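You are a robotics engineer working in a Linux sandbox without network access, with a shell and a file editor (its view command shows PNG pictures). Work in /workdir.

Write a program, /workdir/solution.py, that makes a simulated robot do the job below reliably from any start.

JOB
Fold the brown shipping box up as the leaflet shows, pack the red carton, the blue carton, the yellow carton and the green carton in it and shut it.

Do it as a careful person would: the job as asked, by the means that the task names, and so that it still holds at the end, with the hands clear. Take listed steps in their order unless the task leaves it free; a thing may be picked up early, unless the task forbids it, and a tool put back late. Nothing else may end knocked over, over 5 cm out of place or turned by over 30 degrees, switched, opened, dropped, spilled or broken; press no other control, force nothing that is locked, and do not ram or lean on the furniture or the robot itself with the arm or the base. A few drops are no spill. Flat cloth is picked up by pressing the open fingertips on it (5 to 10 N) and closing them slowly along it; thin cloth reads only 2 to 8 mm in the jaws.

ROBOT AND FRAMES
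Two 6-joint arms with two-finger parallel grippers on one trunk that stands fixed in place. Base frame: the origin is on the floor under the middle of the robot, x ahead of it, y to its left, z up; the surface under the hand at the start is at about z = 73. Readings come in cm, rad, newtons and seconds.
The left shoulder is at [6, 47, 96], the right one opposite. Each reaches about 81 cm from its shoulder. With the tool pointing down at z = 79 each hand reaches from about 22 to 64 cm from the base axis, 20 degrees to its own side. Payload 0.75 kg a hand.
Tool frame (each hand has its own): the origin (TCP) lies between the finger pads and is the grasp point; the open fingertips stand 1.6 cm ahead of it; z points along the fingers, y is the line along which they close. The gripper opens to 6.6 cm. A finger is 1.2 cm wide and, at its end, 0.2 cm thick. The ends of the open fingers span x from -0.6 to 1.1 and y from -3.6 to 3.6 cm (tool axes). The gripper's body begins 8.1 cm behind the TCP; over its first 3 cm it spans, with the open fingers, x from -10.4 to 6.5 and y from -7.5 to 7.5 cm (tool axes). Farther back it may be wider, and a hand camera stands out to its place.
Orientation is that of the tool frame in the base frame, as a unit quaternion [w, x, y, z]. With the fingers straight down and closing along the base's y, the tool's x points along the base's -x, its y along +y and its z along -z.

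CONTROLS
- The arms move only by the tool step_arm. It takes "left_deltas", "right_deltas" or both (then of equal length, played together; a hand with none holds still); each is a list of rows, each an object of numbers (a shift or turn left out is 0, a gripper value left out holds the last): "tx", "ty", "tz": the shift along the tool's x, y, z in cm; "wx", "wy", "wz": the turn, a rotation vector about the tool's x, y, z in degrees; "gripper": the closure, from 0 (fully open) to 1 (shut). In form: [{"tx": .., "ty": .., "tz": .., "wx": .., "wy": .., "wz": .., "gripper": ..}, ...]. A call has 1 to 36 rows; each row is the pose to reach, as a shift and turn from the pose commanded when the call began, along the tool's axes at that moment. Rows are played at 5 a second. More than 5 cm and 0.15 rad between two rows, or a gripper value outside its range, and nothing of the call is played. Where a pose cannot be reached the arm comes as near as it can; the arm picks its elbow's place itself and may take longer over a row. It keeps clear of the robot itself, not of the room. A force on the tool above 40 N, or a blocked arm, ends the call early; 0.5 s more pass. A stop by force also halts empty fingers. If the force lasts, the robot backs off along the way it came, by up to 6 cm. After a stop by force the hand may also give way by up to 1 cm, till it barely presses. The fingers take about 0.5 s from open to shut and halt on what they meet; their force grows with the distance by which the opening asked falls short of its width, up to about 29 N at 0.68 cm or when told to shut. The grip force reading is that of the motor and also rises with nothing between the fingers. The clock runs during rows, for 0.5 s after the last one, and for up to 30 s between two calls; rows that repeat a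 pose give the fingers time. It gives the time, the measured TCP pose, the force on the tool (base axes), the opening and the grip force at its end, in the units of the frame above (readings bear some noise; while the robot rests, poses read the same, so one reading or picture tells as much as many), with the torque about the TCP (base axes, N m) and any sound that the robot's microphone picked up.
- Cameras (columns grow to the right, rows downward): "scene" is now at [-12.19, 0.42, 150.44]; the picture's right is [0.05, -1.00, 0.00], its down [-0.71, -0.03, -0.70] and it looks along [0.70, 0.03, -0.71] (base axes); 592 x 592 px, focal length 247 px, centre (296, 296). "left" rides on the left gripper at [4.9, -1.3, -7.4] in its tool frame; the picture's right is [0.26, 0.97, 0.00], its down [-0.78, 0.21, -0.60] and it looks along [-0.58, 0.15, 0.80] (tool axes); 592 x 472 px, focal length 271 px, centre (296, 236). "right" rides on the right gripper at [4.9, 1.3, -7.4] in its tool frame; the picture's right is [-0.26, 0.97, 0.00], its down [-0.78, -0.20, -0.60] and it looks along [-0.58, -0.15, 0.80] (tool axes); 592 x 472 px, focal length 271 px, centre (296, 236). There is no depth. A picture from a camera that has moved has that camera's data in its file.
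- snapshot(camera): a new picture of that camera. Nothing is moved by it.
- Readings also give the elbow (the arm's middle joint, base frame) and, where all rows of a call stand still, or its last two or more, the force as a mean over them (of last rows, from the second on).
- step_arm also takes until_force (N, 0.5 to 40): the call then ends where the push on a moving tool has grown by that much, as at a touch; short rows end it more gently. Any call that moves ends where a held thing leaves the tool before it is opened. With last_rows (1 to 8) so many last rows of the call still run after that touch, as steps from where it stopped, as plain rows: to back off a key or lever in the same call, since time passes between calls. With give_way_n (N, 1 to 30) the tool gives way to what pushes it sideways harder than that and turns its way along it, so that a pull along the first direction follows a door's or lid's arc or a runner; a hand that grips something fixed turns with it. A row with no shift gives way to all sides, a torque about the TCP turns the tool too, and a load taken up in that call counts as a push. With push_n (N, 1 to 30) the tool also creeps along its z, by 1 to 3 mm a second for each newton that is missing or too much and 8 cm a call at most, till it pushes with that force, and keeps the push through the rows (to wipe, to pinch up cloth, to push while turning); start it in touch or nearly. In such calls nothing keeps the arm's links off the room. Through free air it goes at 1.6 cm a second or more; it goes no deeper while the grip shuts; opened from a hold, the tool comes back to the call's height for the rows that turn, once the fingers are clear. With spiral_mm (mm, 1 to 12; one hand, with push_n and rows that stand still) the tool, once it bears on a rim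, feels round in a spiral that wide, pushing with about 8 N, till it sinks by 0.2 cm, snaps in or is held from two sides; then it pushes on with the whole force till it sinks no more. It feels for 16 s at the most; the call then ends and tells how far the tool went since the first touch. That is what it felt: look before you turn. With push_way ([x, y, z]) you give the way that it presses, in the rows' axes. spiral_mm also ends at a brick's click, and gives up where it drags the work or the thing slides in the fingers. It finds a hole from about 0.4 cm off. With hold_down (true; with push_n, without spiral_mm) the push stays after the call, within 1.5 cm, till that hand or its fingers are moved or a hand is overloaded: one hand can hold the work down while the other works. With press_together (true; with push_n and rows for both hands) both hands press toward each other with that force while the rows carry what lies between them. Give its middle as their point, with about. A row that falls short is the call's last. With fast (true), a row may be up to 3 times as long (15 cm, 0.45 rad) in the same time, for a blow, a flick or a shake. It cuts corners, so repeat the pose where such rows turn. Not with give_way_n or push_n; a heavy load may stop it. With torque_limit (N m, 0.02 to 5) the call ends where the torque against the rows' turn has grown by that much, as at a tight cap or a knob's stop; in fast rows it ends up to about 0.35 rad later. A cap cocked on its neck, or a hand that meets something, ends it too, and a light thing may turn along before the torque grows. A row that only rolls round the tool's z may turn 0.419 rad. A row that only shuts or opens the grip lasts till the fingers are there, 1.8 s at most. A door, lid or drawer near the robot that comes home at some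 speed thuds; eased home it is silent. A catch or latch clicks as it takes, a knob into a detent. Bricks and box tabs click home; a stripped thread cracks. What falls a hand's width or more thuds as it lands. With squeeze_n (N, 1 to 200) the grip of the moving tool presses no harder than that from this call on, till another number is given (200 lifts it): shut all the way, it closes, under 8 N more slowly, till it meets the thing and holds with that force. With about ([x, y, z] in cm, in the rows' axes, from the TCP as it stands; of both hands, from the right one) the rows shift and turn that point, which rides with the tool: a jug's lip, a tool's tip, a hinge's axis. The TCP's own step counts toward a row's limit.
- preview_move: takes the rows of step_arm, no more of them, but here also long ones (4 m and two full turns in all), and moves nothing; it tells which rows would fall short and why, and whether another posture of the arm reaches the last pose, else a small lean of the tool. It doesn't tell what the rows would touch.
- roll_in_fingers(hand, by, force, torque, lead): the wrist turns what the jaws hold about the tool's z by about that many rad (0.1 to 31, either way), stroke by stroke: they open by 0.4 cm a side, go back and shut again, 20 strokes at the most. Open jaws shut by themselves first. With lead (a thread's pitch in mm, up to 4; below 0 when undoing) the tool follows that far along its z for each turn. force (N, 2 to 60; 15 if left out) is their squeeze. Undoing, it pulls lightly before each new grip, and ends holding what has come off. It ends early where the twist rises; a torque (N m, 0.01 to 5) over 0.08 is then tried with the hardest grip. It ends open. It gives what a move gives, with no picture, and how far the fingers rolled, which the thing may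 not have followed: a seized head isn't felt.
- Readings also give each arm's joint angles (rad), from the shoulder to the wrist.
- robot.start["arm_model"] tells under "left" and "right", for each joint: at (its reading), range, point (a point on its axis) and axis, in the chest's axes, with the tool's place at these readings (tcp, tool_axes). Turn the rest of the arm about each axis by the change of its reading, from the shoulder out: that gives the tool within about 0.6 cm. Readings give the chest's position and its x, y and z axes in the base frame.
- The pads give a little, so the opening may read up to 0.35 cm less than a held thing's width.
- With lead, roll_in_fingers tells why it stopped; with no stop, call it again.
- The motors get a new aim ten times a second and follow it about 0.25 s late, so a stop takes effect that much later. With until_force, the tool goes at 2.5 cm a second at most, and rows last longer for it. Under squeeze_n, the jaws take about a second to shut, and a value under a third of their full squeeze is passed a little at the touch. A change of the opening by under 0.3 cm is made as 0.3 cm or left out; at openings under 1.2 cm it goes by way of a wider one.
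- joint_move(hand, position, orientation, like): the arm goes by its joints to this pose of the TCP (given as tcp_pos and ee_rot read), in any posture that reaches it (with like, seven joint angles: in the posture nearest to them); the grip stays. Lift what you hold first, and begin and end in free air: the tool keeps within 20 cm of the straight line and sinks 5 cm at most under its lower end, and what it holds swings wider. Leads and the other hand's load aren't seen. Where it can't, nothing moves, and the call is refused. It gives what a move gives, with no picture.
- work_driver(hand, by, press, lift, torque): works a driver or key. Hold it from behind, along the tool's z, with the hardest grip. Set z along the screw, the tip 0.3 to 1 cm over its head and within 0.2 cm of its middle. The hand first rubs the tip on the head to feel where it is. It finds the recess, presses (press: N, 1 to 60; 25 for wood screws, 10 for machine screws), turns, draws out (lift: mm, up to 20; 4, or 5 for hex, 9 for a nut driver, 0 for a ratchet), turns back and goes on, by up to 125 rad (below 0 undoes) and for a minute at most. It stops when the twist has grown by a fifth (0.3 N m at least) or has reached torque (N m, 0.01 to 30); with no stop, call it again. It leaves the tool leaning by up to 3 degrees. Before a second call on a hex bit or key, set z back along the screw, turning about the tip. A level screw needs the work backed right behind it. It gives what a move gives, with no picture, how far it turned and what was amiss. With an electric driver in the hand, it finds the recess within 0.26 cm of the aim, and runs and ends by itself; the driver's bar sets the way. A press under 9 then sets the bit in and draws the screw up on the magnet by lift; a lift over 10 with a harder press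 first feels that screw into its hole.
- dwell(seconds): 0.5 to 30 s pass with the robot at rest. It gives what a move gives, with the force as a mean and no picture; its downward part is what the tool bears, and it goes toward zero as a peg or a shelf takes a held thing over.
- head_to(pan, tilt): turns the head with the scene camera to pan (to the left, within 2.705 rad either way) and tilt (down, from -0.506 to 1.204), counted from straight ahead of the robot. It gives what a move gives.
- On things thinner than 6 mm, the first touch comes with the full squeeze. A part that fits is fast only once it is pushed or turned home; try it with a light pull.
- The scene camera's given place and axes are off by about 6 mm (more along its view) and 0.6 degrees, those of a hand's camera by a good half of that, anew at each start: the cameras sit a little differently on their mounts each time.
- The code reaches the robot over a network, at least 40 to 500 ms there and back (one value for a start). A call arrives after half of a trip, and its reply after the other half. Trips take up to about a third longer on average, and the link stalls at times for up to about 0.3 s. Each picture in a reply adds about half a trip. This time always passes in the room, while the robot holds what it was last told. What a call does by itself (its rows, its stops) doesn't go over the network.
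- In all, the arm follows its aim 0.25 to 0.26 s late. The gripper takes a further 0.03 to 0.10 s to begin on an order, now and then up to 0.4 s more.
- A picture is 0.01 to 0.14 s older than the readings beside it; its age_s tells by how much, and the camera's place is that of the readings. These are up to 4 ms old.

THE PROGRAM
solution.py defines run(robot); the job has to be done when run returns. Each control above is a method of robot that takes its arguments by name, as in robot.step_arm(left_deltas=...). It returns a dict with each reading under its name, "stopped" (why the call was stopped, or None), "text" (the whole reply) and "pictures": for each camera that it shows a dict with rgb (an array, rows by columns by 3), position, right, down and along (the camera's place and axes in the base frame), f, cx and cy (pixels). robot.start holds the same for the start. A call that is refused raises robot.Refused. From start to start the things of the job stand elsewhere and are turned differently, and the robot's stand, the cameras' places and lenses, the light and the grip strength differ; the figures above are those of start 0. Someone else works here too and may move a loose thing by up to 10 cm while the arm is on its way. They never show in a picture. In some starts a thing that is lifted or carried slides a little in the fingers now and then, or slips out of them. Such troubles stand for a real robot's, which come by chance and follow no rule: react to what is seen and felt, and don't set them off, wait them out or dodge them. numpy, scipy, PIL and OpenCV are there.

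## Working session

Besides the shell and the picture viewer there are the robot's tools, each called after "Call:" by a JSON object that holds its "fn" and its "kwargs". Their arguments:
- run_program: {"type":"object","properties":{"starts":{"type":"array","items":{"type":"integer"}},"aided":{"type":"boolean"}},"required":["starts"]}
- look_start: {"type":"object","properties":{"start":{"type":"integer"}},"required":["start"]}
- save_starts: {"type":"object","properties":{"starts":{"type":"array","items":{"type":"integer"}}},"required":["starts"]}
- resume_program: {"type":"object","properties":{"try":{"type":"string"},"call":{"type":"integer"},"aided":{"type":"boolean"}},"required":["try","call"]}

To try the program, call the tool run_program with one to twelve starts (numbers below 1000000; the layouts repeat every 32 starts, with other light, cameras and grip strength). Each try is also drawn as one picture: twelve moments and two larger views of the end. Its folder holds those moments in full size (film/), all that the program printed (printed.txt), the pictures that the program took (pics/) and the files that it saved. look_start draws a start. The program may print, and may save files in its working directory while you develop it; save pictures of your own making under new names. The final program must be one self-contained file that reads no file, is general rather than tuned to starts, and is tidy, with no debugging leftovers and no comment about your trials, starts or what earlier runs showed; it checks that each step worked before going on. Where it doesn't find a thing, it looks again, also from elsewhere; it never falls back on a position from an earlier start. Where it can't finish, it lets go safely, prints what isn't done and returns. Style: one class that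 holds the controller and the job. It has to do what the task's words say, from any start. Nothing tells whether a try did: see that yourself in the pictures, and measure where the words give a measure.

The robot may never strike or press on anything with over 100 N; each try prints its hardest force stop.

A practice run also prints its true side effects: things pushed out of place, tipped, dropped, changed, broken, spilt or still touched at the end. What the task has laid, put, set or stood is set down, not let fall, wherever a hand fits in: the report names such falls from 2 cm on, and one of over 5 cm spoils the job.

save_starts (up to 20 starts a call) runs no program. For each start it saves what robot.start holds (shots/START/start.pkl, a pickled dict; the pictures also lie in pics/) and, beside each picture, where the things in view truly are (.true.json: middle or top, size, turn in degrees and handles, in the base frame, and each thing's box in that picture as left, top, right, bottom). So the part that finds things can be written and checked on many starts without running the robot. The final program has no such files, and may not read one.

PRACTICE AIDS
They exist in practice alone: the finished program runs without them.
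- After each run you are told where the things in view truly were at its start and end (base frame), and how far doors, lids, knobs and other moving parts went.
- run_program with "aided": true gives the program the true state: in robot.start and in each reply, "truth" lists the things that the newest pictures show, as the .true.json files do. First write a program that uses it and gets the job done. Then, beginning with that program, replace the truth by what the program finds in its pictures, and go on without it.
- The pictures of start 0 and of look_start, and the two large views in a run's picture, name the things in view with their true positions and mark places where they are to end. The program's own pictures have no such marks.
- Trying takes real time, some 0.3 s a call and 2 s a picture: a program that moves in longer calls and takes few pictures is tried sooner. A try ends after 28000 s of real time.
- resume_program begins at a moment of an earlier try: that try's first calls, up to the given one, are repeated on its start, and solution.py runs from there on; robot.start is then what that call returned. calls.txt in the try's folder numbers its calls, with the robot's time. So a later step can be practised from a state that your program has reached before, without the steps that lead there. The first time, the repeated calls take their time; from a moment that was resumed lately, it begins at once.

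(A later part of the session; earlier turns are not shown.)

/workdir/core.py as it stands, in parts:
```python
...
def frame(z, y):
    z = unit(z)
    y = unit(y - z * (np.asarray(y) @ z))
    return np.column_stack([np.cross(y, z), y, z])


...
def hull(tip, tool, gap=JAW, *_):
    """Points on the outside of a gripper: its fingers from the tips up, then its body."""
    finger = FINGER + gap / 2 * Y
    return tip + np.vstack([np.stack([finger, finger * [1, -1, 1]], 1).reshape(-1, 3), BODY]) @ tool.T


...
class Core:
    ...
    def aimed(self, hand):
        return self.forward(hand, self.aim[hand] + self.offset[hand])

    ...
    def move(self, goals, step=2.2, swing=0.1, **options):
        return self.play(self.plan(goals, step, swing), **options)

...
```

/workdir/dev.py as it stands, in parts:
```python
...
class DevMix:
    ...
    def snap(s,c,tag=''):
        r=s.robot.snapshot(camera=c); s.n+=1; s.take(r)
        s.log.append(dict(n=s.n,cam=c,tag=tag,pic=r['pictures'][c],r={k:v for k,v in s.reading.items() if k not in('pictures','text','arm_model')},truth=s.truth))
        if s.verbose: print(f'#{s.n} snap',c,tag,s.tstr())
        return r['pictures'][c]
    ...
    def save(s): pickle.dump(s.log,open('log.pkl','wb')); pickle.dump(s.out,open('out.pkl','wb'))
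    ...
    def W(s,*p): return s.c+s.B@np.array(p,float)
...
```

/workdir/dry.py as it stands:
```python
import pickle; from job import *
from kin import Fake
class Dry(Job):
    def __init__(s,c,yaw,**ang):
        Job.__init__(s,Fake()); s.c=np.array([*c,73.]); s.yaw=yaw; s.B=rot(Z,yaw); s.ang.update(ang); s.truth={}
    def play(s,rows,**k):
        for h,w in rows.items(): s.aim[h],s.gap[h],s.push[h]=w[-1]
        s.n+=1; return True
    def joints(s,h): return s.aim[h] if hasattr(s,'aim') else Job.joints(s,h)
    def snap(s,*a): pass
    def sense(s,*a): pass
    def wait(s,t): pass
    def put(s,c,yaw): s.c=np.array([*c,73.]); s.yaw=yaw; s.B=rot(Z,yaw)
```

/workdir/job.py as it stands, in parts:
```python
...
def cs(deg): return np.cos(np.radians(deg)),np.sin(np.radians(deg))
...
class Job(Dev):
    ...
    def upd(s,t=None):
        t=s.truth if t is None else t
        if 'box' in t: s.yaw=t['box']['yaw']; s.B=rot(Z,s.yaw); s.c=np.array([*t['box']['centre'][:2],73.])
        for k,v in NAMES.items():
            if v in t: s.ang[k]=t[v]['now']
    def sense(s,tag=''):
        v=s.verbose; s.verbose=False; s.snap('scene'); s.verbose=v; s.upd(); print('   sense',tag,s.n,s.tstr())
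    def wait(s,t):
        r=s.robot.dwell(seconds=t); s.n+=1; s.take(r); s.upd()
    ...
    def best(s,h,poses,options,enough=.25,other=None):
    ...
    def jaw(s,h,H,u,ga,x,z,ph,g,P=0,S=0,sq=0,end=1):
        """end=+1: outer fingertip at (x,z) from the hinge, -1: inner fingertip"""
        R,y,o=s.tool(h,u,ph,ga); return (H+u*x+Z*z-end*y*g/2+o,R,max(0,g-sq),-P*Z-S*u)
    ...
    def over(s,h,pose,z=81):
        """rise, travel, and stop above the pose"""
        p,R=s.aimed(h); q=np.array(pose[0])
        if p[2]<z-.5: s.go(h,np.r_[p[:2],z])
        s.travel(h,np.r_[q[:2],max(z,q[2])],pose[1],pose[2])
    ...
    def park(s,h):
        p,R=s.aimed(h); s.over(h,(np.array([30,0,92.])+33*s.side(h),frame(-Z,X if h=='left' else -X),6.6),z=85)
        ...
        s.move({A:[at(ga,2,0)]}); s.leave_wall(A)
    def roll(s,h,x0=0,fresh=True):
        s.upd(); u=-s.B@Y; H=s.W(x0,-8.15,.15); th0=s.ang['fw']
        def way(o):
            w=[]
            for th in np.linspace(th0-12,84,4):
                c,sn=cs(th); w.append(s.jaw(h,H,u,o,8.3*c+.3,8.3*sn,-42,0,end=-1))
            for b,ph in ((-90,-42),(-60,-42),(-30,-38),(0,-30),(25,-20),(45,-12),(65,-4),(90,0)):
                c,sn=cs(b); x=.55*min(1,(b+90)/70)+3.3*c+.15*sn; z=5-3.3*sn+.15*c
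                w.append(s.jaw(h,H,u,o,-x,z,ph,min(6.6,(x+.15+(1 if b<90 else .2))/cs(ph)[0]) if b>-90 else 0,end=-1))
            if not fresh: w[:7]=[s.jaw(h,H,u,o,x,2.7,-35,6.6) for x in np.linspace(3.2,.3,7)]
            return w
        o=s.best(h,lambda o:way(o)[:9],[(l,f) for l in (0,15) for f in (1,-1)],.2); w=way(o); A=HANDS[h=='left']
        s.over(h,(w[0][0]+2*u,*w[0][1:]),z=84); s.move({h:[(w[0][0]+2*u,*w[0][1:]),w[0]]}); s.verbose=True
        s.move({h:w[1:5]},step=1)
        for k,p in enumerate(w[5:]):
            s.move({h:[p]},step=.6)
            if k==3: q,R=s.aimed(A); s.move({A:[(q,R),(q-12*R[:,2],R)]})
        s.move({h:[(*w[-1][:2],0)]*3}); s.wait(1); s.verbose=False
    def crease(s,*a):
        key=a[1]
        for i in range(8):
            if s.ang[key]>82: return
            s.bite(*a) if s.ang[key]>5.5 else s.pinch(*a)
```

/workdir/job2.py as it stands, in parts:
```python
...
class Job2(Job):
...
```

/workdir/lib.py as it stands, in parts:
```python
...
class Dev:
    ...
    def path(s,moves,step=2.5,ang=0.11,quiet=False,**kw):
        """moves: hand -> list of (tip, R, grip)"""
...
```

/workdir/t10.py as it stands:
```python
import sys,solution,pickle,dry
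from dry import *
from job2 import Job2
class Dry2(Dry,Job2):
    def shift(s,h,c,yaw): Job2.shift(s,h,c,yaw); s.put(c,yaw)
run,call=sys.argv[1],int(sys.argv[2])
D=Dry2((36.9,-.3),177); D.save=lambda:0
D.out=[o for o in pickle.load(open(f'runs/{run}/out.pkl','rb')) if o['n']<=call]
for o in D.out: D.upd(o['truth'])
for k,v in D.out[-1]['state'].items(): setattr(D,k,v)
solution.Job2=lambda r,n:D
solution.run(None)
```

Call:
{"fn": "resume_program", "kwargs": {"try": "068_start0", "call": 266, "aided": true}}

```text
start 0: the program ran to its end; ended at 590 s after 22 calls; force stops 0; side effects: spares parcel front is still touched; spares parcel inner is still touched; picture: runs/069_start0/film.png
truly, at the start (base frame, cm): brown shipping box middle [43.1, 3.1, 73.1], turned 161.0 degrees; red carton middle [51.0, 33.5, 74.2], turned -124.0 degrees; brown shipping box inside top [43.1, 3.0, 73.3], turned 161.0 degrees; blue carton middle [40.9, 43.4, 74.2], turned 110.0 degrees; yellow carton middle [37.6, -35.3, 73.9], turned 110.0 degrees; green carton middle [61.9, -40.6, 74.1], turned -74.0 degrees; brown shipping box lid middle [36.3, -16.4, 73.1], turned to 0.0 degrees (shut 90.0, open 0.0); brown shipping box back wall middle [39.6, -6.9, 73.1], turned to -0.0 degrees (shut 90.0, open 0.0); brown shipping box left lid wing middle [46.6, -20.3, 73.1], turned to 0.0 degrees (shut 90.0, open 0.0); brown shipping box right front ear middle [35.3, 17.2, 73.1], turned to -0.0 degrees (shut 90.0, open 0.0); brown shipping box lid flap middle [33.1, -25.4, 73.1], turned to 0.0 degrees (shut 90.0, open 0.0); brown shipping box left back ear middle [51.0, -10.8, 73.1], turned to 0.0 degrees (shut 90.0, open 0.0); brown shipping box right lid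 wing middle [25.8, -13.0, 73.1], turned to 0.0 degrees (shut 90.0, open 0.0); brown shipping box wall top middle [47.5, 15.7, 73.1], turned to -0.0 degrees (shut 90.0, open 0.0); brown shipping box front wall middle [46.6, 13.1, 73.1], turned to -0.0 degrees (shut 90.0, open 0.0); brown shipping box inner wall middle [48.4, 18.2, 73.1], turned to -0.0 degrees (shut 90.0, open 0.0)
truly, at the end (base frame, cm): brown shipping box middle [38.4, 3.5, 77.7], turned 177.0 degrees; red carton middle [51.0, 33.5, 74.2], turned -124.0 degrees; brown shipping box inside top [38.4, 3.3, 77.8], turned 177.0 degrees; blue carton middle [40.9, 43.4, 74.2], turned 110.0 degrees; yellow carton middle [37.5, -35.7, 73.9], turned 111.0 degrees; brown shipping box wall top middle [38.7, 10.4, 84.1], turned to 85.4 degrees (shut 90.0, open 0.0); brown shipping box inner wall middle [38.6, 8.6, 82.3], turned to 47.4 degrees (shut 90.0, open 0.0); brown shipping box front wall middle [38.7, 11.1, 81.8], turned to 86.4 degrees (shut 90.0, open 0.0); brown shipping box back wall middle [37.9, -6.9, 75.7], turned to 2.5 degrees (shut 90.0, open 0.0); brown shipping box left back ear middle [44.9, -5.2, 78.5], turned to 85.5 degrees (shut 90.0, open 0.0); brown shipping box right back ear middle [31.0, -4.5, 78.5], turned to 86.1 degrees (shut 90.0, open 0.0); brown shipping box left side middle [48.0, 2.6, 80.1], turned to 89.9 degrees (shut 90.0, open 0.0); brown shipping box right side middle [28.7, 3.4, 80.1], turned to 89.8 degrees (shut 90.0, open 0.0); brown shipping box lid middle [37.5, -16.9, 74.5], turned to 2.5 degrees (shut 90.0, open 0.0); brown shipping box left lid wing middle [48.5, -17.7, 74.5], turned to 1.0 degrees (shut 90.0, open 0.0); brown shipping box right lid wing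 middle [26.4, -16.7, 74.4], turned to 0.5 degrees (shut 90.0, open 0.0)
truly, parts that move: brown shipping box lid turns from 90 (shut) to 0 (open) degrees: 0 at the start, -0.1 to 2.5 on the way, 2.5 at the end; brown shipping box back wall turns from 90 (shut) to 0 (open) degrees: -0 at the start, -0.4 to 2.5 on the way, 2.5 at the end; brown shipping box left lid wing turns from 90 (shut) to 0 (open) degrees: 0 at the start, 0 to 1.1 on the way, 1 at the end; brown shipping box right front ear turns from 90 (shut) to 0 (open) degrees: -0 at the start, -0 to 90.3 on the way, 89.4 at the end; brown shipping box lid flap turns from 90 (shut) to 0 (open) degrees: 0 at the start, 0 to 0.4 on the way, 0.4 at the end; brown shipping box left back ear turns from 90 (shut) to 0 (open) degrees: 0 at the start, 0 to 86 on the way, 85.5 at the end; brown shipping box right lid wing turns from 90 (shut) to 0 (open) degrees: 0 at the start, 0 to 0.5 on the way, 0.5 at the end; brown shipping box wall top turns from 90 (shut) to 0 (open) degrees: -0 at the start, -0 to 97.8 on the way, 85.4 at the end
-8.44  8.66] e[-0.11 -0.15  0.21] F[ 4. -5.  2.] w0.0/23 | [38.5, 2.2, 73.1] 178.0 t0 sR=87 sL=89 feR=90 feL=90 beR=86 beL=86 fw=90 wt=3 iw=2
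#273 L[-0.32 -7.87  7.55] e[-0.32 -0.03  0.78] F[ 3. -5.  7.] w4.0/1 | [38.5, 2.2, 73.1] 178.0 t0 sR=87 sL=89 feR=90 feL=90 beR=86 beL=86 fw=91 wt=18 iw=13
#274 L[-0.23 -6.98  5.97] e[-0.23  0.11  0.77] F[ 3. -3.  6.] w5.6/2 | [38.5, 2.2, 73.1] 178.0 t0 sR=87 sL=89 feR=90 feL=90 beR=86 beL=86 fw=90 wt=42 iw=13
#275 L[-0.23 -6.55  4.57] e[-0.23  0.25  0.71] F[ 3. -2.  6.] w5.6/1 | [38.5, 2.2, 73.1] 178.0 t0 sR=88 sL=89 feR=90 feL=90 beR=86 beL=86 fw=90 wt=66 iw=13
#276 L[-0.27 -6.66  3.65] e[-0.28  0.26  0.62] F[ 3. -2.  4.] w4.9/1 | [38.5, 2.2, 73.1] 178.0 t0 sR=89 sL=89 feR=90 feL=90 beR=86 beL=86 fw=89 wt=88 iw=12
#277 R[-0.17 10.2   9.98] e[-0.16  0.11 -0.15] F[-4. -4. -3.] w2.0/0 | [38.5, 2.2, 73.1] 178.0 t0 sR=89 sL=89 feR=90 feL=90 beR=86 beL=86 fw=89 wt=90 iw=10
#278 L[-0.19 -6.88  3.13] e[-0.2   0.35  0.65] F[ 5. -5.  6.] w4.3/1 | [38.5, 2.2, 73.1] 178.0 t0 sR=90 sL=90 feR=90 feL=90 beR=86 beL=86 fw=89 wt=98 iw=16
  !! 279 stopped in row 2 (left hand): the held thing left the tool; the commanded pose is now the  []
#279 L[-0.29 -7.15  2.86] e[-0.29  0.53  0.75] F[-0.  1.  5.] w3.3/0 | [38.5, 2.1, 73.1] 178.0 t0 sR=90 sL=90 feR=90 feL=90 beR=86 beL=86 fw=90 wt=98 iw=31
#280 L[-0.24 -7.1   2.95] e[-0.24  0.59  0.84] F[ 2. -1.  5.] w3.3/1 | [38.5, 2.2, 73.1] 178.0 t0 sR=90 sL=90 feR=90 feL=90 beR=86 beL=86 fw=90 wt=97 iw=30
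#281 L[-0.28 -7.54  2.71] e[-0.28  0.43  0.86] F[ 5. -5.  7.] w1.7/26 | [38.4, 1.9, 73.1] 177.0 t0 sR=90 sL=90 feR=90 feL=90 beR=86 beL=86 fw=90 wt=98 iw=60
#282 L[-0.31 -7.56  2.76] e[-0.31  0.41  0.91] F[ 5. -5.  7.] w1.7/26 | [38.4, 1.9, 73.1] 177.0 t0 sR=90 sL=90 feR=90 feL=90 beR=86 beL=86 fw=90 wt=98 iw=60
#284 L[-0.15 -7.83  2.71] e[-0.3   0.44  0.86] F[ 4. -5.  7.] w1.7/18 | [38.5, 1.9, 73.1] 177.0 t0 sR=90 sL=90 feR=90 feL=90 beR=86 beL=86 fw=89 wt=97 iw=60
#285 L[-0.05 -7.88  2.46] e[-0.2   0.4   0.61] F[ 2. -1.  4.] w3.0/1 | [38.5, 2.1, 73.1] 178.0 t0 sR=90 sL=90 feR=90 feL=90 beR=86 beL=86 fw=88 wt=94 iw=50
#286 L[ 0.08 -8.35  8.99] e[-0.07 -0.08  0.14] F[-2.  2. -2.] w3.0/2 | [38.3, 3.5, 77.7] 177.0 t11 sR=90 sL=90 feR=89 feL=89 beR=86 beL=86 fw=86 wt=86 iw=47 bw=2
   sense  287 [38.4, 3.5, 77.7] 177.0 t12 sR=90 sL=90 feR=89 feL=89 beR=86 beL=86 fw=86 wt=85 iw=47 bw=2
#288 snap left  [38.4, 3.5, 77.7] 177.0 t12 sR=90 sL=90 feR=89 feL=89 beR=86 beL=86 fw=86 wt=85 iw=47 bw=2 lid=2
```

```bash
cd /workdir && python3 - <<'EOF'
s=open('job.py').read()
s=s.replace("w.append(s.jaw(h,H,u,o,8.3*c+.3,8.3*sn,-42,0,end=-1))","w.append(s.jaw(h,H,u,o,8.9*c+.3,8.9*sn,-42,0,end=-1))")
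s=s.replace("c,sn=cs(b); x=.55*min(1,(b+90)/70)+3.3*c+.15*sn; z=5-3.3*sn+.15*c","c,sn=cs(b); k=min(90,b+90); x=.7*cs(k)[1]+3.5*c+.15*sn; z=4.8+.7*cs(k)[0]-3.5*sn+.15*c")
s=s.replace("min(6.6,(x+.15+(1 if b<90 else .2))/cs(ph)[0]) if b>-90 else 0,end=-1))","min(6.6,(x+.15+np.interp(b,(0,45,90),(1,.6,.2)))/cs(ph)[0]) if b>-90 else 0,np.interp(b,(-90,-30,90),(0,6,8)),end=-1))")
s=s.replace("s.move({h:[(*w[-1][:2],0)]*3})","s.move({h:[(*w[-1][:2],0,-5*Z)]*3})")
open('job.py','w').write(s)
EOF
python3 t10.py 068_start0 266
```

```text
   option 38 [0.39]
   option (0, 1) [0.3]
```

Call:
{"fn": "resume_program", "kwargs": {"try": "068_start0", "call": 266, "aided": true}}

```text
start 0: the program ran to its end; ended at 589 s after 21 calls; force stops 0; side effects: spares parcel inner is still touched; picture: runs/070_start0/film.png
truly, at the start (base frame, cm): brown shipping box middle [43.1, 3.1, 73.1], turned 161.0 degrees; red carton middle [51.0, 33.5, 74.2], turned -124.0 degrees; brown shipping box inside top [43.1, 3.0, 73.3], turned 161.0 degrees; blue carton middle [40.9, 43.4, 74.2], turned 110.0 degrees; yellow carton middle [37.6, -35.3, 73.9], turned 110.0 degrees; green carton middle [61.9, -40.6, 74.1], turned -74.0 degrees; brown shipping box lid middle [36.3, -16.4, 73.1], turned to 0.0 degrees (shut 90.0, open 0.0); brown shipping box back wall middle [39.6, -6.9, 73.1], turned to -0.0 degrees (shut 90.0, open 0.0); brown shipping box left lid wing middle [46.6, -20.3, 73.1], turned to 0.0 degrees (shut 90.0, open 0.0); brown shipping box right front ear middle [35.3, 17.2, 73.1], turned to -0.0 degrees (shut 90.0, open 0.0); brown shipping box lid flap middle [33.1, -25.4, 73.1], turned to 0.0 degrees (shut 90.0, open 0.0); brown shipping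 box left back ear middle [51.0, -10.8, 73.1], turned to 0.0 degrees (shut 90.0, open 0.0); brown shipping box right lid wing middle [25.8, -13.0, 73.1], turned to 0.0 degrees (shut 90.0, open 0.0); brown shipping box wall top middle [47.5, 15.7, 73.1], turned to -0.0 degrees (shut 90.0, open 0.0); brown shipping box front wall middle [46.6, 13.1, 73.1], turned to -0.0 degrees (shut 90.0, open 0.0); brown shipping box inner wall middle [48.4, 18.2, 73.1], turned to -0.0 degrees (shut 90.0, open 0.0)
truly, at the end (base frame, cm): brown shipping box middle [38.5, -2.1, 73.7], turned 178.0 degrees; red carton middle [51.0, 33.5, 74.2], turned -124.0 degrees; brown shipping box inside top [38.5, -2.3, 73.8], turned 178.0 degrees; blue carton middle [40.9, 43.4, 74.2], turned 110.0 degrees; yellow carton middle [37.3, -37.7, 73.9], turned 106.0 degrees; brown shipping box inner wall middle [38.9, 10.0, 80.8], turned to 1.6 degrees (shut 90.0, open 0.0); brown shipping box wall top middle [38.9, 8.7, 78.5], turned to 1.6 degrees (shut 90.0, open 0.0); brown shipping box front wall middle [38.8, 7.3, 76.1], turned to 55.4 degrees (shut 90.0, open 0.0); brown shipping box right front ear middle [31.9, 6.0, 76.7], turned to 85.4 degrees (shut 90.0, open 0.0); brown shipping box left front ear middle [45.5, 5.4, 76.5], turned to 87.9 degrees (shut 90.0, open 0.0); brown shipping box left back ear middle [45.2, -10.5, 75.7], turned to 85.3 degrees (shut 90.0, open 0.0); brown shipping box back wall middle [38.1, -12.7, 73.2], turned to 1.8 degrees (shut 90.0, open 0.0); brown shipping box right side middle [28.7, -1.9, 76.1], turned to 86.1 degrees (shut 90.0, open 0.0); brown shipping box left side middle [48.2, -2.6, 76.1], turned to 89.1 degrees (shut 90.0, open 0.0); brown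 shipping box lid middle [37.7, -22.7, 73.1], turned to 1.1 degrees (shut 90.0, open 0.0); brown shipping box right lid wing middle [26.7, -22.6, 73.2], turned to 0.5 degrees (shut 90.0, open 0.0)
truly, parts that move: brown shipping box lid turns from 90 (shut) to 0 (open) degrees: 0 at the start, -0.1 to 1.1 on the way, 1.1 at the end; brown shipping box back wall turns from 90 (shut) to 0 (open) degrees: -0 at the start, -0 to 1.9 on the way, 1.8 at the end; brown shipping box left lid wing turns from 90 (shut) to 0 (open) degrees: 0 at the start, 0 to 0 on the way, 0 at the end; brown shipping box right front ear turns from 90 (shut) to 0 (open) degrees: -0 at the start, -0 to 89.5 on the way, 85.4 at the end; brown shipping box lid flap turns from 90 (shut) to 0 (open) degrees: 0 at the start, 0 to 0 on the way, 0 at the end; brown shipping box left back ear turns from 90 (shut) to 0 (open) degrees: 0 at the start, 0 to 85.9 on the way, 85.3 at the end; brown shipping box right lid wing turns from 90 (shut) to 0 (open) degrees: 0 at the start, 0 to 0.5 on the way, 0.5 at the end; brown shipping box wall top turns from 90 (shut) to 0 (open) degrees: -0 at the start, -1.9 to 4.9 on the way, 1.6 at the end
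   option 38 [0.39]
   option (0, 1) [0.31]
#272 L[-0.08 -8.47  9.29] e[-0.08 -0.17  0.14] F[ 3. -3.  0.] w0.0/23 | [38.5, 2.1, 73.1] 178.0 t0 sR=87 sL=89 feR=90 feL=90 beR=86 beL=86 fw=89 wt=3 iw=3
#273 L[ 0.06 -8.07  7.21] e[ 0.06 -0.33 -0.04] F[ 4. -5.  3.] w4.3/1 | [38.5, 2.1, 73.1] 178.0 t0 sR=87 sL=89 feR=89 feL=89 beR=86 beL=86 fw=80 wt=1
#274 L[ 0.17 -7.49  4.62] e[ 0.17 -0.55 -0.72] F[ 3. -5.  2.] w6.0/0 | [38.5, 2.1, 73.1] 178.0 t0 sR=87 sL=89 feR=87 feL=88 beR=86 beL=86 fw=67
#275 L[ 0.28 -7.01  2.88] e[ 0.28 -0.38 -0.68] F[ 5. -5.  1.] w6.3/0 | [38.5, 2.1, 73.1] 178.0 t0 sR=87 sL=89 feR=86 feL=88 beR=86 beL=86 fw=54
#276 L[ 0.45 -7.09  1.88] e[ 0.45 -0.44 -0.85] F[ 5. -4.  3.] w5.3/0 | [38.5, 2.1, 73.1] 178.0 t0 sR=87 sL=89 feR=86 feL=88 beR=86 beL=86 fw=62 wt=1 iw=1
#277 R[ 0.15 10.08 10.05] e[ 0.15  0.09 -0.07] F[-4. -4. -3.] w2.0/0 | [38.4, 1.1, 73.2] 177.0 t0 sR=87 sL=89 feR=86 feL=88 beR=86 beL=86 fw=57 wt=1 iw=1
#278 L[ 0.29 -7.29  1.33] e[ 0.29 -0.41 -0.82] F[ 4. -4.  2.] w3.9/1 | [38.4, -0.5, 73.2] 178.0 t0 sR=87 sL=89 feR=86 feL=88 beR=86 beL=86 fw=56 wt=2 iw=1
#279 L[ 0.17 -7.43  1.16] e[ 0.17 -0.15 -0.58] F[ 4. -3.  4.] w3.0/1 | [38.4, -1.0, 73.1] 178.0 t0 sR=87 sL=89 feR=86 feL=88 beR=86 beL=86 fw=60 wt=2 iw=2
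#280 L[ 0.08 -7.94  1.  ] e[ 0.08 -0.04 -0.45] F[0. 0. 6.] w1.4/5 | [38.6, 0.6, 73.1] 178.0 t0 sR=86 sL=89 feR=88 feL=88 beR=86 beL=86 fw=74 wt=5 iw=4
#281 L[ 0.09 -7.61  1.17] e[ 0.09  0.29 -0.28] F[2. 1. 5.] w0.2/29 | [38.6, 1.0, 73.1] 178.0 t0 sR=86 sL=89 feR=89 feL=89 beR=86 beL=86 fw=86 wt=-1
#283 L[ 0.14 -8.79  1.17] e[ 0.    0.2  -0.28] F[-0.  0.  1.] w1.4/1 | [38.6, 0.4, 73.2] 178.0 t0 sR=86 sL=89 feR=88 feL=89 beR=86 beL=85 fw=76 wt=3 iw=2
#284 L[ 0.06 -8.87  1.17] e[-0.08  0.13 -0.28] F[ 2. -2.  0.] w3.0/1 | [38.6, -0.5, 73.3] 178.0 t1 sR=86 sL=89 feR=86 feL=88 beR=86 beL=85 fw=65 wt=2 iw=2
#285 L[ 0.13 -9.09  8.51] e[-0.01 -0.1   0.06] F[-0. -1. -4.] w2.9/0 | [38.5, -2.1, 73.7] 178.0 t3 sR=86 sL=89 feR=85 feL=88 beR=86 beL=85 fw=56 wt=2 iw=2 bw=2
   sense  286 [38.5, -2.1, 73.7] 178.0 t3 sR=86 sL=89 feR=85 feL=88 beR=86 beL=85 fw=56 wt=2 iw=2 bw=2
#287 snap left  [38.5, -2.1, 73.7] 178.0 t3 sR=86 sL=89 feR=85 beR=86 beL=85 fw=55 wt=2 iw=2 bw=2 lid=1
```

```bash
cd /workdir && python3 - <<'EOF'
s=open('job.py').read()
i=s.index("    def roll("); j=s.index("    def crease(")
s=s[:i]+'''    def roll(s,h,x0=0,rho=3.1):
        s.upd(); u=-s.B@Y; H=s.W(x0,-8.15,.15); th0=s.ang['fw']
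        def way(o):
            w=[]
            for th in np.linspace(th0-12,84,4):
                c,sn=cs(th); w.append(s.jaw(h,H,u,o,(5.4+rho)*c+.3,(5.4+rho)*sn,-42,5.9,end=-1))
            for b,ph in ((-90,-42),(-60,-42),(-30,-38),(0,-30),(25,-20),(45,-12),(65,-4),(90,0)):
                c,sn=cs(b); k=min(90,b+90); x=.7*cs(k)[1]+rho*c+.15*sn; z=4.8+.7*cs(k)[0]-rho*sn+.15*c
                g=5.9 if b<0 else (x+.15+np.interp(b,(0,25,45),(.7,.3,.1)))/cs(ph)[0]
                w.append(s.jaw(h,H,u,o,-x,z,ph,g,np.interp(b,(-90,-30,25,90),(0,6,9,9)),np.interp(b,(-90,-30,25),(4,4,0)),end=-1))
            return w
        o=s.best(h,lambda o:way(o)[:9],[(l,f) for l in (0,15) for f in (1,-1)],.2); w=way(o); A=HANDS[h=='left']
        s.over(h,(w[0][0]+2*u,*w[0][1:]),z=84); s.move({h:[(w[0][0]+2*u,*w[0][1:]),w[0]]}); s.verbose=True
        s.move({h:w[1:5]},step=1)
        for k,p in enumerate(w[5:]):
            s.move({h:[p]},step=.4)
            if k==5: q,R=s.aimed(A); s.move({A:[(q,R),(q-12*R[:,2],R)]})
        s.move({h:[(*w[-1][:2],0,-5*Z)]*3}); s.wait(1); s.verbose=False
'''+s[j:]
open('job.py','w').write(s)
EOF
python3 t10.py 068_start0 266
```

```text
   option 38 [0.39]
   option (0, 1) [0.29]
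```

Call:
{"fn": "resume_program", "kwargs": {"try": "068_start0", "call": 266, "aided": true}}

```text
start 0: the program ran to its end; ended at 592 s after 23 calls; force stops 0; side effects: spares parcel front is still touched; spares parcel inner is still touched; picture: runs/071_start0/film.png
truly, at the start (base frame, cm): brown shipping box middle [43.1, 3.1, 73.1], turned 161.0 degrees; red carton middle [51.0, 33.5, 74.2], turned -124.0 degrees; brown shipping box inside top [43.1, 3.0, 73.3], turned 161.0 degrees; blue carton middle [40.9, 43.4, 74.2], turned 110.0 degrees; yellow carton middle [37.6, -35.3, 73.9], turned 110.0 degrees; green carton middle [61.9, -40.6, 74.1], turned -74.0 degrees; brown shipping box lid middle [36.3, -16.4, 73.1], turned to 0.0 degrees (shut 90.0, open 0.0); brown shipping box back wall middle [39.6, -6.9, 73.1], turned to -0.0 degrees (shut 90.0, open 0.0); brown shipping box left lid wing middle [46.6, -20.3, 73.1], turned to 0.0 degrees (shut 90.0, open 0.0); brown shipping box right front ear middle [35.3, 17.2, 73.1], turned to -0.0 degrees (shut 90.0, open 0.0); brown shipping box lid flap middle [33.1, -25.4, 73.1], turned to 0.0 degrees (shut 90.0, open 0.0); brown shipping box left back ear middle [51.0, -10.8, 73.1], turned to 0.0 degrees (shut 90.0, open 0.0); brown shipping box right lid wing middle [25.8, -13.0, 73.1], turned to 0.0 degrees (shut 90.0, open 0.0); brown shipping box wall top middle [47.5, 15.7, 73.1], turned to -0.0 degrees (shut 90.0, open 0.0); brown shipping box front wall middle [46.6, 13.1, 73.1], turned to -0.0 degrees (shut 90.0, open 0.0); brown shipping box inner wall middle [48.4, 18.2, 73.1], turned to -0.0 degrees (shut 90.0, open 0.0)
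truly, at the end (base frame, cm): brown shipping box middle [38.4, 3.1, 78.1], turned 178.0 degrees; red carton middle [51.0, 33.5, 74.2], turned -124.0 degrees; brown shipping box inside top [38.4, 2.9, 78.2], turned 178.0 degrees; blue carton middle [40.9, 43.4, 74.2], turned 110.0 degrees; yellow carton middle [37.5, -35.7, 73.9], turned 111.0 degrees; brown shipping box wall top middle [38.7, 10.0, 84.5], turned to 86.8 degrees (shut 90.0, open 0.0); brown shipping box inner wall middle [38.6, 8.5, 82.4], turned to 53.3 degrees (shut 90.0, open 0.0); brown shipping box front wall middle [38.7, 10.7, 82.1], turned to 87.2 degrees (shut 90.0, open 0.0); brown shipping box back wall middle [38.0, -7.3, 76.1], turned to 1.9 degrees (shut 90.0, open 0.0); brown shipping box left back ear middle [45.0, -5.5, 78.9], turned to 85.7 degrees (shut 90.0, open 0.0); brown shipping box right back ear middle [31.1, -4.9, 78.9], turned to 86.3 degrees (shut 90.0, open 0.0); brown shipping box left side middle [48.0, 2.2, 80.5], turned to 89.9 degrees (shut 90.0, open 0.0); brown shipping box right side middle [28.8, 3.0, 80.5], turned to 89.9 degrees (shut 90.0, open 0.0); brown shipping box lid middle [37.6, -17.2, 74.7], turned to 1.9 degrees (shut 90.0, open 0.0); brown shipping box left lid wing middle [48.6, -18.0, 74.7], turned to 1.0 degrees (shut 90.0, open 0.0); brown shipping box right lid wing middle [26.5, -17.1, 74.7], turned to 0.5 degrees (shut 90.0, open 0.0)
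truly, parts that move: brown shipping box lid turns from 90 (shut) to 0 (open) degrees: 0 at the start, -0.1 to 1.9 on the way, 1.9 at the end; brown shipping box back wall turns from 90 (shut) to 0 (open) degrees: -0 at the start, -0 to 1.9 on the way, 1.9 at the end; brown shipping box left lid wing turns from 90 (shut) to 0 (open) degrees: 0 at the start, 0 to 1 on the way, 1 at the end; brown shipping box right front ear turns from 90 (shut) to 0 (open) degrees: -0 at the start, -0 to 90.1 on the way, 89.5 at the end; brown shipping box lid flap turns from 90 (shut) to 0 (open) degrees: 0 at the start, 0 to 0 on the way, 0 at the end; brown shipping box left back ear turns from 90 (shut) to 0 (open) degrees: 0 at the start, 0 to 85.9 on the way, 85.7 at the end; brown shipping box right lid wing turns from 90 (shut) to 0 (open) degrees: 0 at the start, 0 to 0.5 on the way, 0.5 at the end; brown shipping box wall top turns from 90 (shut) to 0 (open) degrees: -0 at the start, -0 to 97.8 on the way, 86.8 at the end
=89 feR=90 feL=90 beR=86 beL=86 fw=91 wt=22 iw=13
#274 L[-0.03 -7.43  5.08] e[-0.03 -0.17 -0.08] F[ 3. -7.  5.] w5.9/0 | [38.5, 2.1, 73.1] 178.0 t0 sR=88 sL=89 feR=90 feL=90 beR=86 beL=86 fw=91 wt=51 iw=13
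#275 L[-0.01 -6.99  3.48] e[-0.01 -0.31 -0.28] F[ 3. -4.  4.] w5.3/0 | [38.5, 2.1, 73.1] 178.0 t0 sR=89 sL=89 feR=90 feL=90 beR=86 beL=86 fw=90 wt=82 iw=12
#276 L[ 0.13 -6.98  2.75] e[ 0.13 -0.4  -0.29] F[ 3. -3.  7.] w4.3/0 | [38.5, 2.1, 73.1] 178.0 t0 sR=90 sL=90 feR=90 feL=90 beR=86 beL=86 fw=89 wt=98 iw=17
#277 L[-0.   -7.12  2.33] e[-0.   -0.34 -0.19] F[ 4. -6.  9.] w3.4/2 | [38.5, 2.1, 73.1] 178.0 t0 sR=90 sL=90 feR=90 feL=90 beR=86 beL=86 fw=90 wt=98 iw=36
  !! 278 stopped in row 2 (left hand): the held thing left the tool; the commanded pose is now the  []
#278 L[-0.08 -7.63  1.85] e[-0.08 -0.43 -0.27] F[-2.  3.  4.] w2.5/2 | [38.5, 2.1, 73.1] 178.0 t0 sR=90 sL=90 feR=90 feL=90 beR=86 beL=86 fw=90 wt=97 iw=56
  !! 279 stopped in row 2 (left hand): the held thing left the tool; the commanded pose is now the  []
#279 L[-0.07 -7.67  1.82] e[-0.07 -0.47 -0.3 ] F[-0.  1.  2.] w2.4/2 | [38.6, 2.2, 73.1] 178.0 t0 sR=90 sL=90 feR=90 feL=90 beR=86 beL=86 fw=89 wt=97 iw=58
#280 L[-0.07 -7.71  1.75] e[-0.07 -0.51 -0.37] F[ 2. -4.  7.] w2.4/2 | [38.6, 2.2, 73.1] 178.0 t0 sR=90 sL=90 feR=90 feL=90 beR=86 beL=86 fw=89 wt=97 iw=57
#281 R[-0.1   9.93 10.35] e[-0.1  -0.06  0.22] F[-3. -3. -3.] w2.0/0 | [38.6, 2.1, 73.1] 178.0 t0 sR=90 sL=90 feR=90 feL=90 beR=86 beL=86 fw=89 wt=97 iw=57
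#282 L[ 0.12 -7.76  1.82] e[ 0.12  0.09 -0.03] F[ 3. -3.  5.] w2.0/27 | [38.4, 2.1, 73.1] 178.0 t0 sR=90 sL=90 feR=90 feL=90 beR=86 beL=86 fw=89 wt=97 iw=62
#283 L[ 0.07 -7.76  1.89] e[0.07 0.09 0.04] F[-1. -0.  9.] w2.0/27 | [38.4, 2.1, 73.1] 178.0 t0 sR=90 sL=90 feR=90 feL=90 beR=86 beL=86 fw=89 wt=96 iw=63
#285 L[-0.04 -7.83  1.89] e[0.06 0.03 0.04] F[ 1. -3.  3.] w2.0/26 | [38.5, 2.1, 73.2] 178.0 t0 sR=90 sL=90 feR=90 feL=90 beR=86 beL=86 fw=89 wt=95 iw=64
#286 L[-0.01 -7.62  1.89] e[0.09 0.23 0.04] F[ 1. -1.  2.] w3.0/1 | [38.5, 2.4, 73.1] 178.0 t0 sR=90 sL=90 feR=90 feL=90 beR=86 beL=86 fw=88 wt=92 iw=55
#287 L[-0.07 -7.79  8.64] e[ 0.03  0.07 -0.21] F[-0. -0. -3.] w3.0/2 | [38.4, 3.1, 78.1] 178.0 t11 sR=90 sL=90 feR=90 feL=90 beR=86 beL=86 fw=87 wt=87 iw=53 bw=2
   sense  288 [38.4, 3.1, 78.1] 178.0 t11 sR=90 sL=90 feR=90 feL=90 beR=86 beL=86 fw=87 wt=87 iw=53 bw=2
#289 snap left  [38.4, 3.1, 78.1] 178.0 t11 sR=90 sL=90 feR=90 beR=86 beL=86 fw=87 wt=87 iw=53 bw=2 lid=2 wL=1
```

```bash
cd /workdir && cat > solution.py <<'EOF'
import sys; sys.path.insert(0,'/workdir')
from job2 import *
def run(robot):
    d=Job2(robot,'071_start0'); h='left'; r='right'
    try:
        d.upd(); u=-d.B@Y; H=d.W(0,-8.15,.15); d.verbose=True
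        at=lambda ph,g,sq,P=0,z=1.65:d.jaw(h,H,u,(0,1),.15,z,ph,g,P,0,sq)
        print(cKDTree(hull(*d.aimed(r),2)).query(hull(*at(5,2,0)[:3]))[0].min())
        d.move({h:[at(4,2.4,0)]},step=.4)
        d.move({h:[at(4,2,2)]*2})
        for ph,g in ((-2,1.8),(-8,1.5),(-14,1.3),(-7,1.1),(0,1),(3,1)): d.move({h:[at(ph,g,2)]},swing=.04)
        d.move({h:[at(0,1.3,0)]*2}); d.move({h:[at(0,1,1)]*2}); d.move({h:[at(0,3,0,0)]*2})
        d.sense(); d.snap('left')
    finally: d.save()
EOF
python3 t10.py 071_start0 280
```

```text
2.64299059390553
```

Call:
{"fn": "resume_program", "kwargs": {"try": "071_start0", "call": 280, "aided": true}}

```text
start 0: the program ran to its end; ended at 597 s after 13 calls; force stops 0; side effects: spares parcel is still touched; spares parcel front is still touched; picture: runs/072_start0/film.png
truly, at the start (base frame, cm): brown shipping box middle [43.1, 3.1, 73.1], turned 161.0 degrees; red carton middle [51.0, 33.5, 74.2], turned -124.0 degrees; brown shipping box inside top [43.1, 3.0, 73.3], turned 161.0 degrees; blue carton middle [40.9, 43.4, 74.2], turned 110.0 degrees; yellow carton middle [37.6, -35.3, 73.9], turned 110.0 degrees; green carton middle [61.9, -40.6, 74.1], turned -74.0 degrees; brown shipping box lid middle [36.3, -16.4, 73.1], turned to 0.0 degrees (shut 90.0, open 0.0); brown shipping box back wall middle [39.6, -6.9, 73.1], turned to -0.0 degrees (shut 90.0, open 0.0); brown shipping box left lid wing middle [46.6, -20.3, 73.1], turned to 0.0 degrees (shut 90.0, open 0.0); brown shipping box right front ear middle [35.3, 17.2, 73.1], turned to -0.0 degrees (shut 90.0, open 0.0); brown shipping box lid flap middle [33.1, -25.4, 73.1], turned to 0.0 degrees (shut 90.0, open 0.0); brown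 shipping box left back ear middle [51.0, -10.8, 73.1], turned to 0.0 degrees (shut 90.0, open 0.0); brown shipping box right lid wing middle [25.8, -13.0, 73.1], turned to 0.0 degrees (shut 90.0, open 0.0); brown shipping box wall top middle [47.5, 15.7, 73.1], turned to -0.0 degrees (shut 90.0, open 0.0); brown shipping box front wall middle [46.6, 13.1, 73.1], turned to -0.0 degrees (shut 90.0, open 0.0); brown shipping box inner wall middle [48.4, 18.2, 73.1], turned to -0.0 degrees (shut 90.0, open 0.0)
truly, at the end (base frame, cm): brown shipping box middle [38.6, 2.1, 73.1], turned 177.0 degrees; red carton middle [51.0, 33.5, 74.2], turned -124.0 degrees; brown shipping box inside top [38.6, 2.0, 73.3], turned 177.0 degrees; blue carton middle [40.9, 43.4, 74.2], turned 110.0 degrees; yellow carton middle [37.5, -35.7, 73.9], turned 111.0 degrees; green carton middle [61.9, -40.6, 74.1], turned -74.0 degrees; brown shipping box inner wall middle [38.9, 9.6, 75.7], turned to 99.7 degrees (shut 90.0, open 0.0); brown shipping box front wall middle [39.0, 10.3, 75.6], turned to 90.4 degrees (shut 90.0, open 0.0); brown shipping box wall top middle [38.9, 9.9, 78.0], turned to 79.3 degrees (shut 90.0, open 0.0); brown shipping box back wall middle [38.1, -8.4, 73.1], turned to 0.1 degrees (shut 90.0, open 0.0); brown shipping box left back ear middle [45.2, -6.2, 75.6], turned to 85.8 degrees (shut 90.0, open 0.0); brown shipping box right back ear middle [31.3, -5.5, 75.6], turned to 86.4 degrees (shut 90.0, open 0.0); brown shipping box left side middle [48.3, 1.7, 75.6], turned to 89.5 degrees (shut 90.0, open 0.0); brown shipping box right side middle [28.9, 2.5, 75.6], turned to 88.8 degrees (shut 90.0, open 0.0); brown shipping box lid middle [37.7, -18.5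, 73.2], turned to -0.1 degrees (shut 90.0, open 0.0); brown shipping box left lid wing middle [48.7, -19.3, 73.2], turned to 1.0 degrees (shut 90.0, open 0.0)
truly, parts that move: brown shipping box lid turns from 90 (shut) to 0 (open) degrees: 0 at the start, -0.1 to 0 on the way, -0.1 at the end; brown shipping box back wall turns from 90 (shut) to 0 (open) degrees: -0 at the start, -0 to 0.1 on the way, 0.1 at the end; brown shipping box left lid wing turns from 90 (shut) to 0 (open) degrees: 0 at the start, 0 to 1 on the way, 1 at the end; brown shipping box right front ear turns from 90 (shut) to 0 (open) degrees: -0 at the start, -0 to 90.1 on the way, 89.9 at the end; brown shipping box lid flap turns from 90 (shut) to 0 (open) degrees: 0 at the start, 0 to 0 on the way, 0 at the end; brown shipping box left back ear turns from 90 (shut) to 0 (open) degrees: 0 at the start, 0 to 85.9 on the way, 85.8 at the end; brown shipping box right lid wing turns from 90 (shut) to 0 (open) degrees: 0 at the start, 0 to 0.5 on the way, 0.5 at the end; brown shipping box wall top turns from 90 (shut) to 0 (open) degrees: -0 at the start, -0 to 97.8 on the way, 79.3 at the end
2.6424557749410638
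#281 L[-0.01 -7.62  1.71] e[-0.01 -0.51 -0.01] F[  9. -10.   1.] w2.4/5 | [38.6, 2.2, 73.1] 178.0 t0 sR=90 sL=90 feR=90 feL=90 beR=86 beL=86 fw=90 wt=97 iw=59
#282 L[-0.05 -7.76  1.81] e[-0.05 -0.45  0.08] F[-3.  0. -1.] w1.9/23 | [38.6, 2.1, 73.1] 178.0 t0 sR=90 sL=90 feR=90 feL=90 beR=86 beL=86 fw=90 wt=81 iw=83
#283 L[-0.07 -8.2   1.82] e[-0.07 -0.79 -0.01] F[-2. -4.  3.] w0.8/27 | [38.6, 2.1, 73.1] 178.0 t0 sR=89 sL=90 feR=90 feL=90 beR=86 beL=86 fw=90 wt=70 iw=110
#284 L[-0.02 -8.17  1.77] e[-0.02 -0.62 -0.13] F[-4.  1.  0.] w0.9/29 | [38.6, 2.1, 73.1] 178.0 t0 sR=89 sL=90 feR=90 feL=90 beR=86 beL=86 fw=90 wt=69 iw=111
#285 L[ 0.01 -7.99  1.87] e[ 0.01 -0.32 -0.09] F[-5.  4. -6.] w1.2/29 | [38.6, 2.1, 73.1] 178.0 t0 sR=89 sL=90 feR=90 feL=90 beR=86 beL=86 fw=90 wt=64 iw=111
#286 L[-0.   -8.19  1.74] e[-0.   -0.43 -0.12] F[ 5. -8.  3.] w1.0/29 | [38.6, 2.2, 73.1] 178.0 t0 sR=89 sL=90 feR=90 feL=90 beR=86 beL=86 fw=90 wt=70 iw=108
#287 L[-0.   -8.19  1.79] e[-0.   -0.39 -0.01] F[  8. -10.   3.] w0.8/27 | [38.6, 2.1, 73.1] 178.0 t0 sR=89 sL=90 feR=90 feL=90 beR=86 beL=86 fw=90 wt=74 iw=107
#288 L[ 0.01 -8.23  1.69] e[ 0.01 -0.42 -0.08] F[  9. -12.   3.] w0.9/28 | [38.6, 2.1, 73.1] 178.0 t0 sR=89 sL=90 feR=90 feL=90 beR=86 beL=86 fw=90 wt=77 iw=103
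#289 L[-0.15 -7.99  1.52] e[-0.15 -0.34 -0.28] F[-7.  4. -4.] w1.4/1 | [38.6, 2.1, 73.1] 178.0 t0 sR=89 sL=90 feR=90 feL=90 beR=86 beL=86 fw=90 wt=78 iw=101
#290 L[-0.08 -8.2   1.45] e[-0.08 -0.4  -0.35] F[-6.  3. -0.] w0.8/29 | [38.6, 2.1, 73.1] 177.0 t0 sR=89 sL=90 feR=90 feL=90 beR=86 beL=86 fw=90 wt=79 iw=101
#291 L[-0.12 -7.09  1.91] e[-0.12 -0.29  0.11] F[  6. -10.   4.] w3.0/3 | [38.6, 2.1, 73.1] 178.0 t0 sR=89 sL=90 feR=90 feL=90 beR=86 beL=86 fw=90 wt=79 iw=100
   sense  292 [38.6, 2.1, 73.1] 178.0 t0 sR=89 sL=90 feR=90 feL=90 beR=86 beL=86 fw=90 wt=79 iw=100
#293 snap left  [38.6, 2.1, 73.1] 177.0 t0 sR=89 sL=90 feR=90 beR=86 beL=86 fw=90 wt=79 iw=100
```

```bash
cd /workdir && cat > solution.py <<'EOF'
import sys; sys.path.insert(0,'/workdir')
from job2 import *
def run(robot):
    d=Job2(robot,'072_start0'); h='left'; r='right'
    def fine(): print('     ',{v:d.truth[k]['now'] for k,v in SHORT.items() if k in d.truth and v in('sR','sL','fw','wt','iw')})
    try:
        d.upd(); p,R=d.aimed(h); d.go(h,p+7*Z); q,R=d.aimed(r); d.move({r:[(q,R),(q-12*R[:,2],R)]}); d.park(r); d.sense(); fine(); d.verbose=True
        at=lambda f,z,P=0:(d.W(0,-7.9,z),frame(-Z,d.B@X*f),5,-P*Z)
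        f=d.best(h,lambda f:[at(f,8),at(f,5)],(1,-1))
        d.over(h,at(f,8),z=82); d.move({h:[at(f,5.6)]},step=.8)
        for P in (5,10,15,20,26): d.move({h:[at(f,5.15,P)]*2}); fine()
        d.move({h:[at(f,5.5),at(f,9)]}); d.sense(); fine(); d.wait(20); d.sense(); fine()
    finally: d.save()
EOF
python3 t10.py 072_start0 293
```

```text
      {}
   option 1 [0.5]
      {}
      {}
      {}
      {}
      {}
      {}
      {}
```

Call:
{"fn": "resume_program", "kwargs": {"try": "072_start0", "call": 293, "aided": true}}

```text
start 0: the program ran to its end; ended at 642 s after 16 calls; force stops 0; side effects: none; picture: runs/073_start0/film.png
truly, at the start (base frame, cm): brown shipping box middle [43.1, 3.1, 73.1], turned 161.0 degrees; red carton middle [51.0, 33.5, 74.2], turned -124.0 degrees; brown shipping box inside top [43.1, 3.0, 73.3], turned 161.0 degrees; blue carton middle [40.9, 43.4, 74.2], turned 110.0 degrees; yellow carton middle [37.6, -35.3, 73.9], turned 110.0 degrees; green carton middle [61.9, -40.6, 74.1], turned -74.0 degrees; brown shipping box lid middle [36.3, -16.4, 73.1], turned to 0.0 degrees (shut 90.0, open 0.0); brown shipping box back wall middle [39.6, -6.9, 73.1], turned to -0.0 degrees (shut 90.0, open 0.0); brown shipping box left lid wing middle [46.6, -20.3, 73.1], turned to 0.0 degrees (shut 90.0, open 0.0); brown shipping box right front ear middle [35.3, 17.2, 73.1], turned to -0.0 degrees (shut 90.0, open 0.0); brown shipping box lid flap middle [33.1, -25.4, 73.1], turned to 0.0 degrees (shut 90.0, open 0.0); brown shipping box left back ear middle [51.0, -10.8, 73.1], turned to 0.0 degrees (shut 90.0, open 0.0); brown shipping box right lid wing middle [25.8, -13.0, 73.1], turned to 0.0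 degrees (shut 90.0, open 0.0); brown shipping box wall top middle [47.5, 15.7, 73.1], turned to -0.0 degrees (shut 90.0, open 0.0); brown shipping box front wall middle [46.6, 13.1, 73.1], turned to -0.0 degrees (shut 90.0, open 0.0); brown shipping box inner wall middle [48.4, 18.2, 73.1], turned to -0.0 degrees (shut 90.0, open 0.0)
truly, at the end (base frame, cm): brown shipping box middle [38.5, 2.3, 73.2], turned 178.0 degrees; red carton middle [51.0, 33.5, 74.2], turned -124.0 degrees; brown shipping box inside top [38.5, 2.1, 73.3], turned 178.0 degrees; blue carton middle [40.9, 43.4, 74.2], turned 110.0 degrees; yellow carton middle [37.5, -35.7, 73.9], turned 111.0 degrees; green carton middle [61.9, -40.6, 74.1], turned -74.0 degrees; brown shipping box wall top middle [38.8, 10.1, 77.9], turned to 91.5 degrees (shut 90.0, open 0.0); brown shipping box inner wall middle [38.8, 9.8, 75.6], turned to 87.6 degrees (shut 90.0, open 0.0); brown shipping box front wall middle [38.8, 10.5, 75.6], turned to 89.4 degrees (shut 90.0, open 0.0); brown shipping box right front ear middle [32.0, 10.4, 75.6], turned to 89.6 degrees (shut 90.0, open 0.0); brown shipping box left side middle [48.1, 1.9, 75.6], turned to 89.5 degrees (shut 90.0, open 0.0); brown shipping box right side middle [28.8, 2.7, 75.6], turned to 89.3 degrees (shut 90.0, open 0.0); brown shipping box left back ear middle [45.1, -6.0, 75.6], turned to 85.8 degrees (shut 90.0, open 0.0); brown shipping box right back ear middle [31.2, -5.4, 75.6], turned to 86.4 degrees (shut 90.0, open 0.0); brown shipping box back wall middle [38.0, -8.3, 73.2], turned to -0.0 degrees (shut 90.0, open 0.0); brown shipping box lid flap middle [37.3, -27.9, 73.2], turned to 0.4 degrees (shut 90.0, open 0.0)
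truly, parts that move: brown shipping box lid turns from 90 (shut) to 0 (open) degrees: 0 at the start, -0.5 to 0 on the way, -0.1 at the end; brown shipping box back wall turns from 90 (shut) to 0 (open) degrees: -0 at the start, -1.2 to 0.4 on the way, -0 at the end; brown shipping box left lid wing turns from 90 (shut) to 0 (open) degrees: 0 at the start, 0 to 1 on the way, 1 at the end; brown shipping box right front ear turns from 90 (shut) to 0 (open) degrees: -0 at the start, -0 to 89.6 on the way, 89.6 at the end; brown shipping box lid flap turns from 90 (shut) to 0 (open) degrees: 0 at the start, 0 to 0.4 on the way, 0.4 at the end; brown shipping box left back ear turns from 90 (shut) to 0 (open) degrees: 0 at the start, 0 to 85.9 on the way, 85.8 at the end; brown shipping box right lid wing turns from 90 (shut) to 0 (open) degrees: 0 at the start, 0 to 0.5 on the way, 0.5 at the end; brown shipping box wall top turns from 90 (shut) to 0 (open) degrees: -0 at the start, -0 to 97.4 on the way, 91.5 at the end
  !! 294  ['heard: click, click']
   sense  298 [38.6, 2.1, 73.1] 178.0 t0 sR=89 sL=90 beR=86 beL=86 fw=90 wt=81 iw=98
      {'sR': 88.9, 'sL': 89.5, 'fw': 89.5, 'wt': 81.2, 'iw': 97.9}
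   option 1 [0.49]
#299 L[ 0.02 -8.06  8.86] e[ 0.02 -0.16 -0.14] F[-2.  4. -2.] w4.9/0 | [38.6, 2.1, 73.1] 178.0 t0 sR=89 sL=90 beR=86 beL=86 fw=90 wt=81 iw=98
#300 L[ 0.03 -7.87  5.83] e[0.02 0.03 0.23] F[-1. -0.  2.] w4.9/0 | [38.6, 2.1, 73.1] 178.0 t0 sR=89 sL=90 beR=86 beL=86 fw=90 wt=81 iw=98
#301 L[ 0.18 -8.04  5.05] e[ 0.18 -0.14 -0.1 ] F[-2.  2. 11.] w4.9/0 | [38.6, 2.1, 73.1] 178.0 t0 sR=89 sL=90 beR=86 beL=86 fw=90 wt=81 iw=98
      {'sR': 88.9, 'sL': 89.5, 'fw': 90.1, 'wt': 81.3, 'iw': 97.8}
#302 L[ 0.18 -8.04  5.05] e[ 0.18 -0.14 -0.1 ] F[ 2. -3. 13.] w4.9/0 | [38.6, 2.1, 73.1] 178.0 t0 sR=89 sL=90 beR=86 beL=86 fw=90 wt=82 iw=98
      {'sR': 88.9, 'sL': 89.5, 'fw': 89.8, 'wt': 81.6, 'iw': 97.5}
#303 L[ 0.2  -8.05  5.05] e[ 0.2  -0.15 -0.1 ] F[-1.  1. 16.] w4.9/0 | [38.6, 2.1, 73.1] 178.0 t0 sR=89 sL=90 beR=86 beL=86 fw=89 wt=84 iw=95
      {'sR': 88.9, 'sL': 89.5, 'fw': 89.4, 'wt': 83.7, 'iw': 95.4}
#304 L[ 0.2  -8.05  5.05] e[ 0.2  -0.15 -0.1 ] F[-1.  0. 18.] w4.9/0 | [38.6, 2.1, 73.2] 178.0 t0 sR=89 sL=90 beR=86 beL=86 fw=89 wt=85 iw=94
      {'sR': 88.9, 'sL': 89.5, 'fw': 89.4, 'wt': 84.8, 'iw': 94.3}
#305 L[ 0.08 -8.13  5.02] e[ 0.08 -0.23 -0.13] F[-2.  1. 24.] w4.9/0 | [38.6, 2.1, 73.3] 178.0 t1 sR=89 sL=90 beR=86 beL=86 fw=89 wt=92 iw=88 bw=-1
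      {'sR': 89.3, 'sL': 89.5, 'fw': 89.4, 'wt': 91.5, 'iw': 87.6}
#306 L[-0.11 -7.95  8.94] e[-0.11 -0.05 -0.06] F[ 0. -0. -3.] w4.9/0 | [38.5, 2.3, 73.2] 178.0 t0 sR=89 sL=90 beR=86 beL=86 fw=89 wt=92 iw=88
   sense  307 [38.5, 2.3, 73.2] 178.0 t0 sR=89 sL=90 beR=86 beL=86 fw=89 wt=92 iw=88
      {'sR': 89.3, 'sL': 89.5, 'fw': 89.4, 'wt': 91.5, 'iw': 87.6}
   sense  309 [38.5, 2.3, 73.2] 178.0 t0 sR=89 sL=90 beR=86 beL=86 fw=89 wt=92 iw=88
      {'sR': 89.3, 'sL': 89.5, 'fw': 89.4, 'wt': 91.5, 'iw': 87.6}
```

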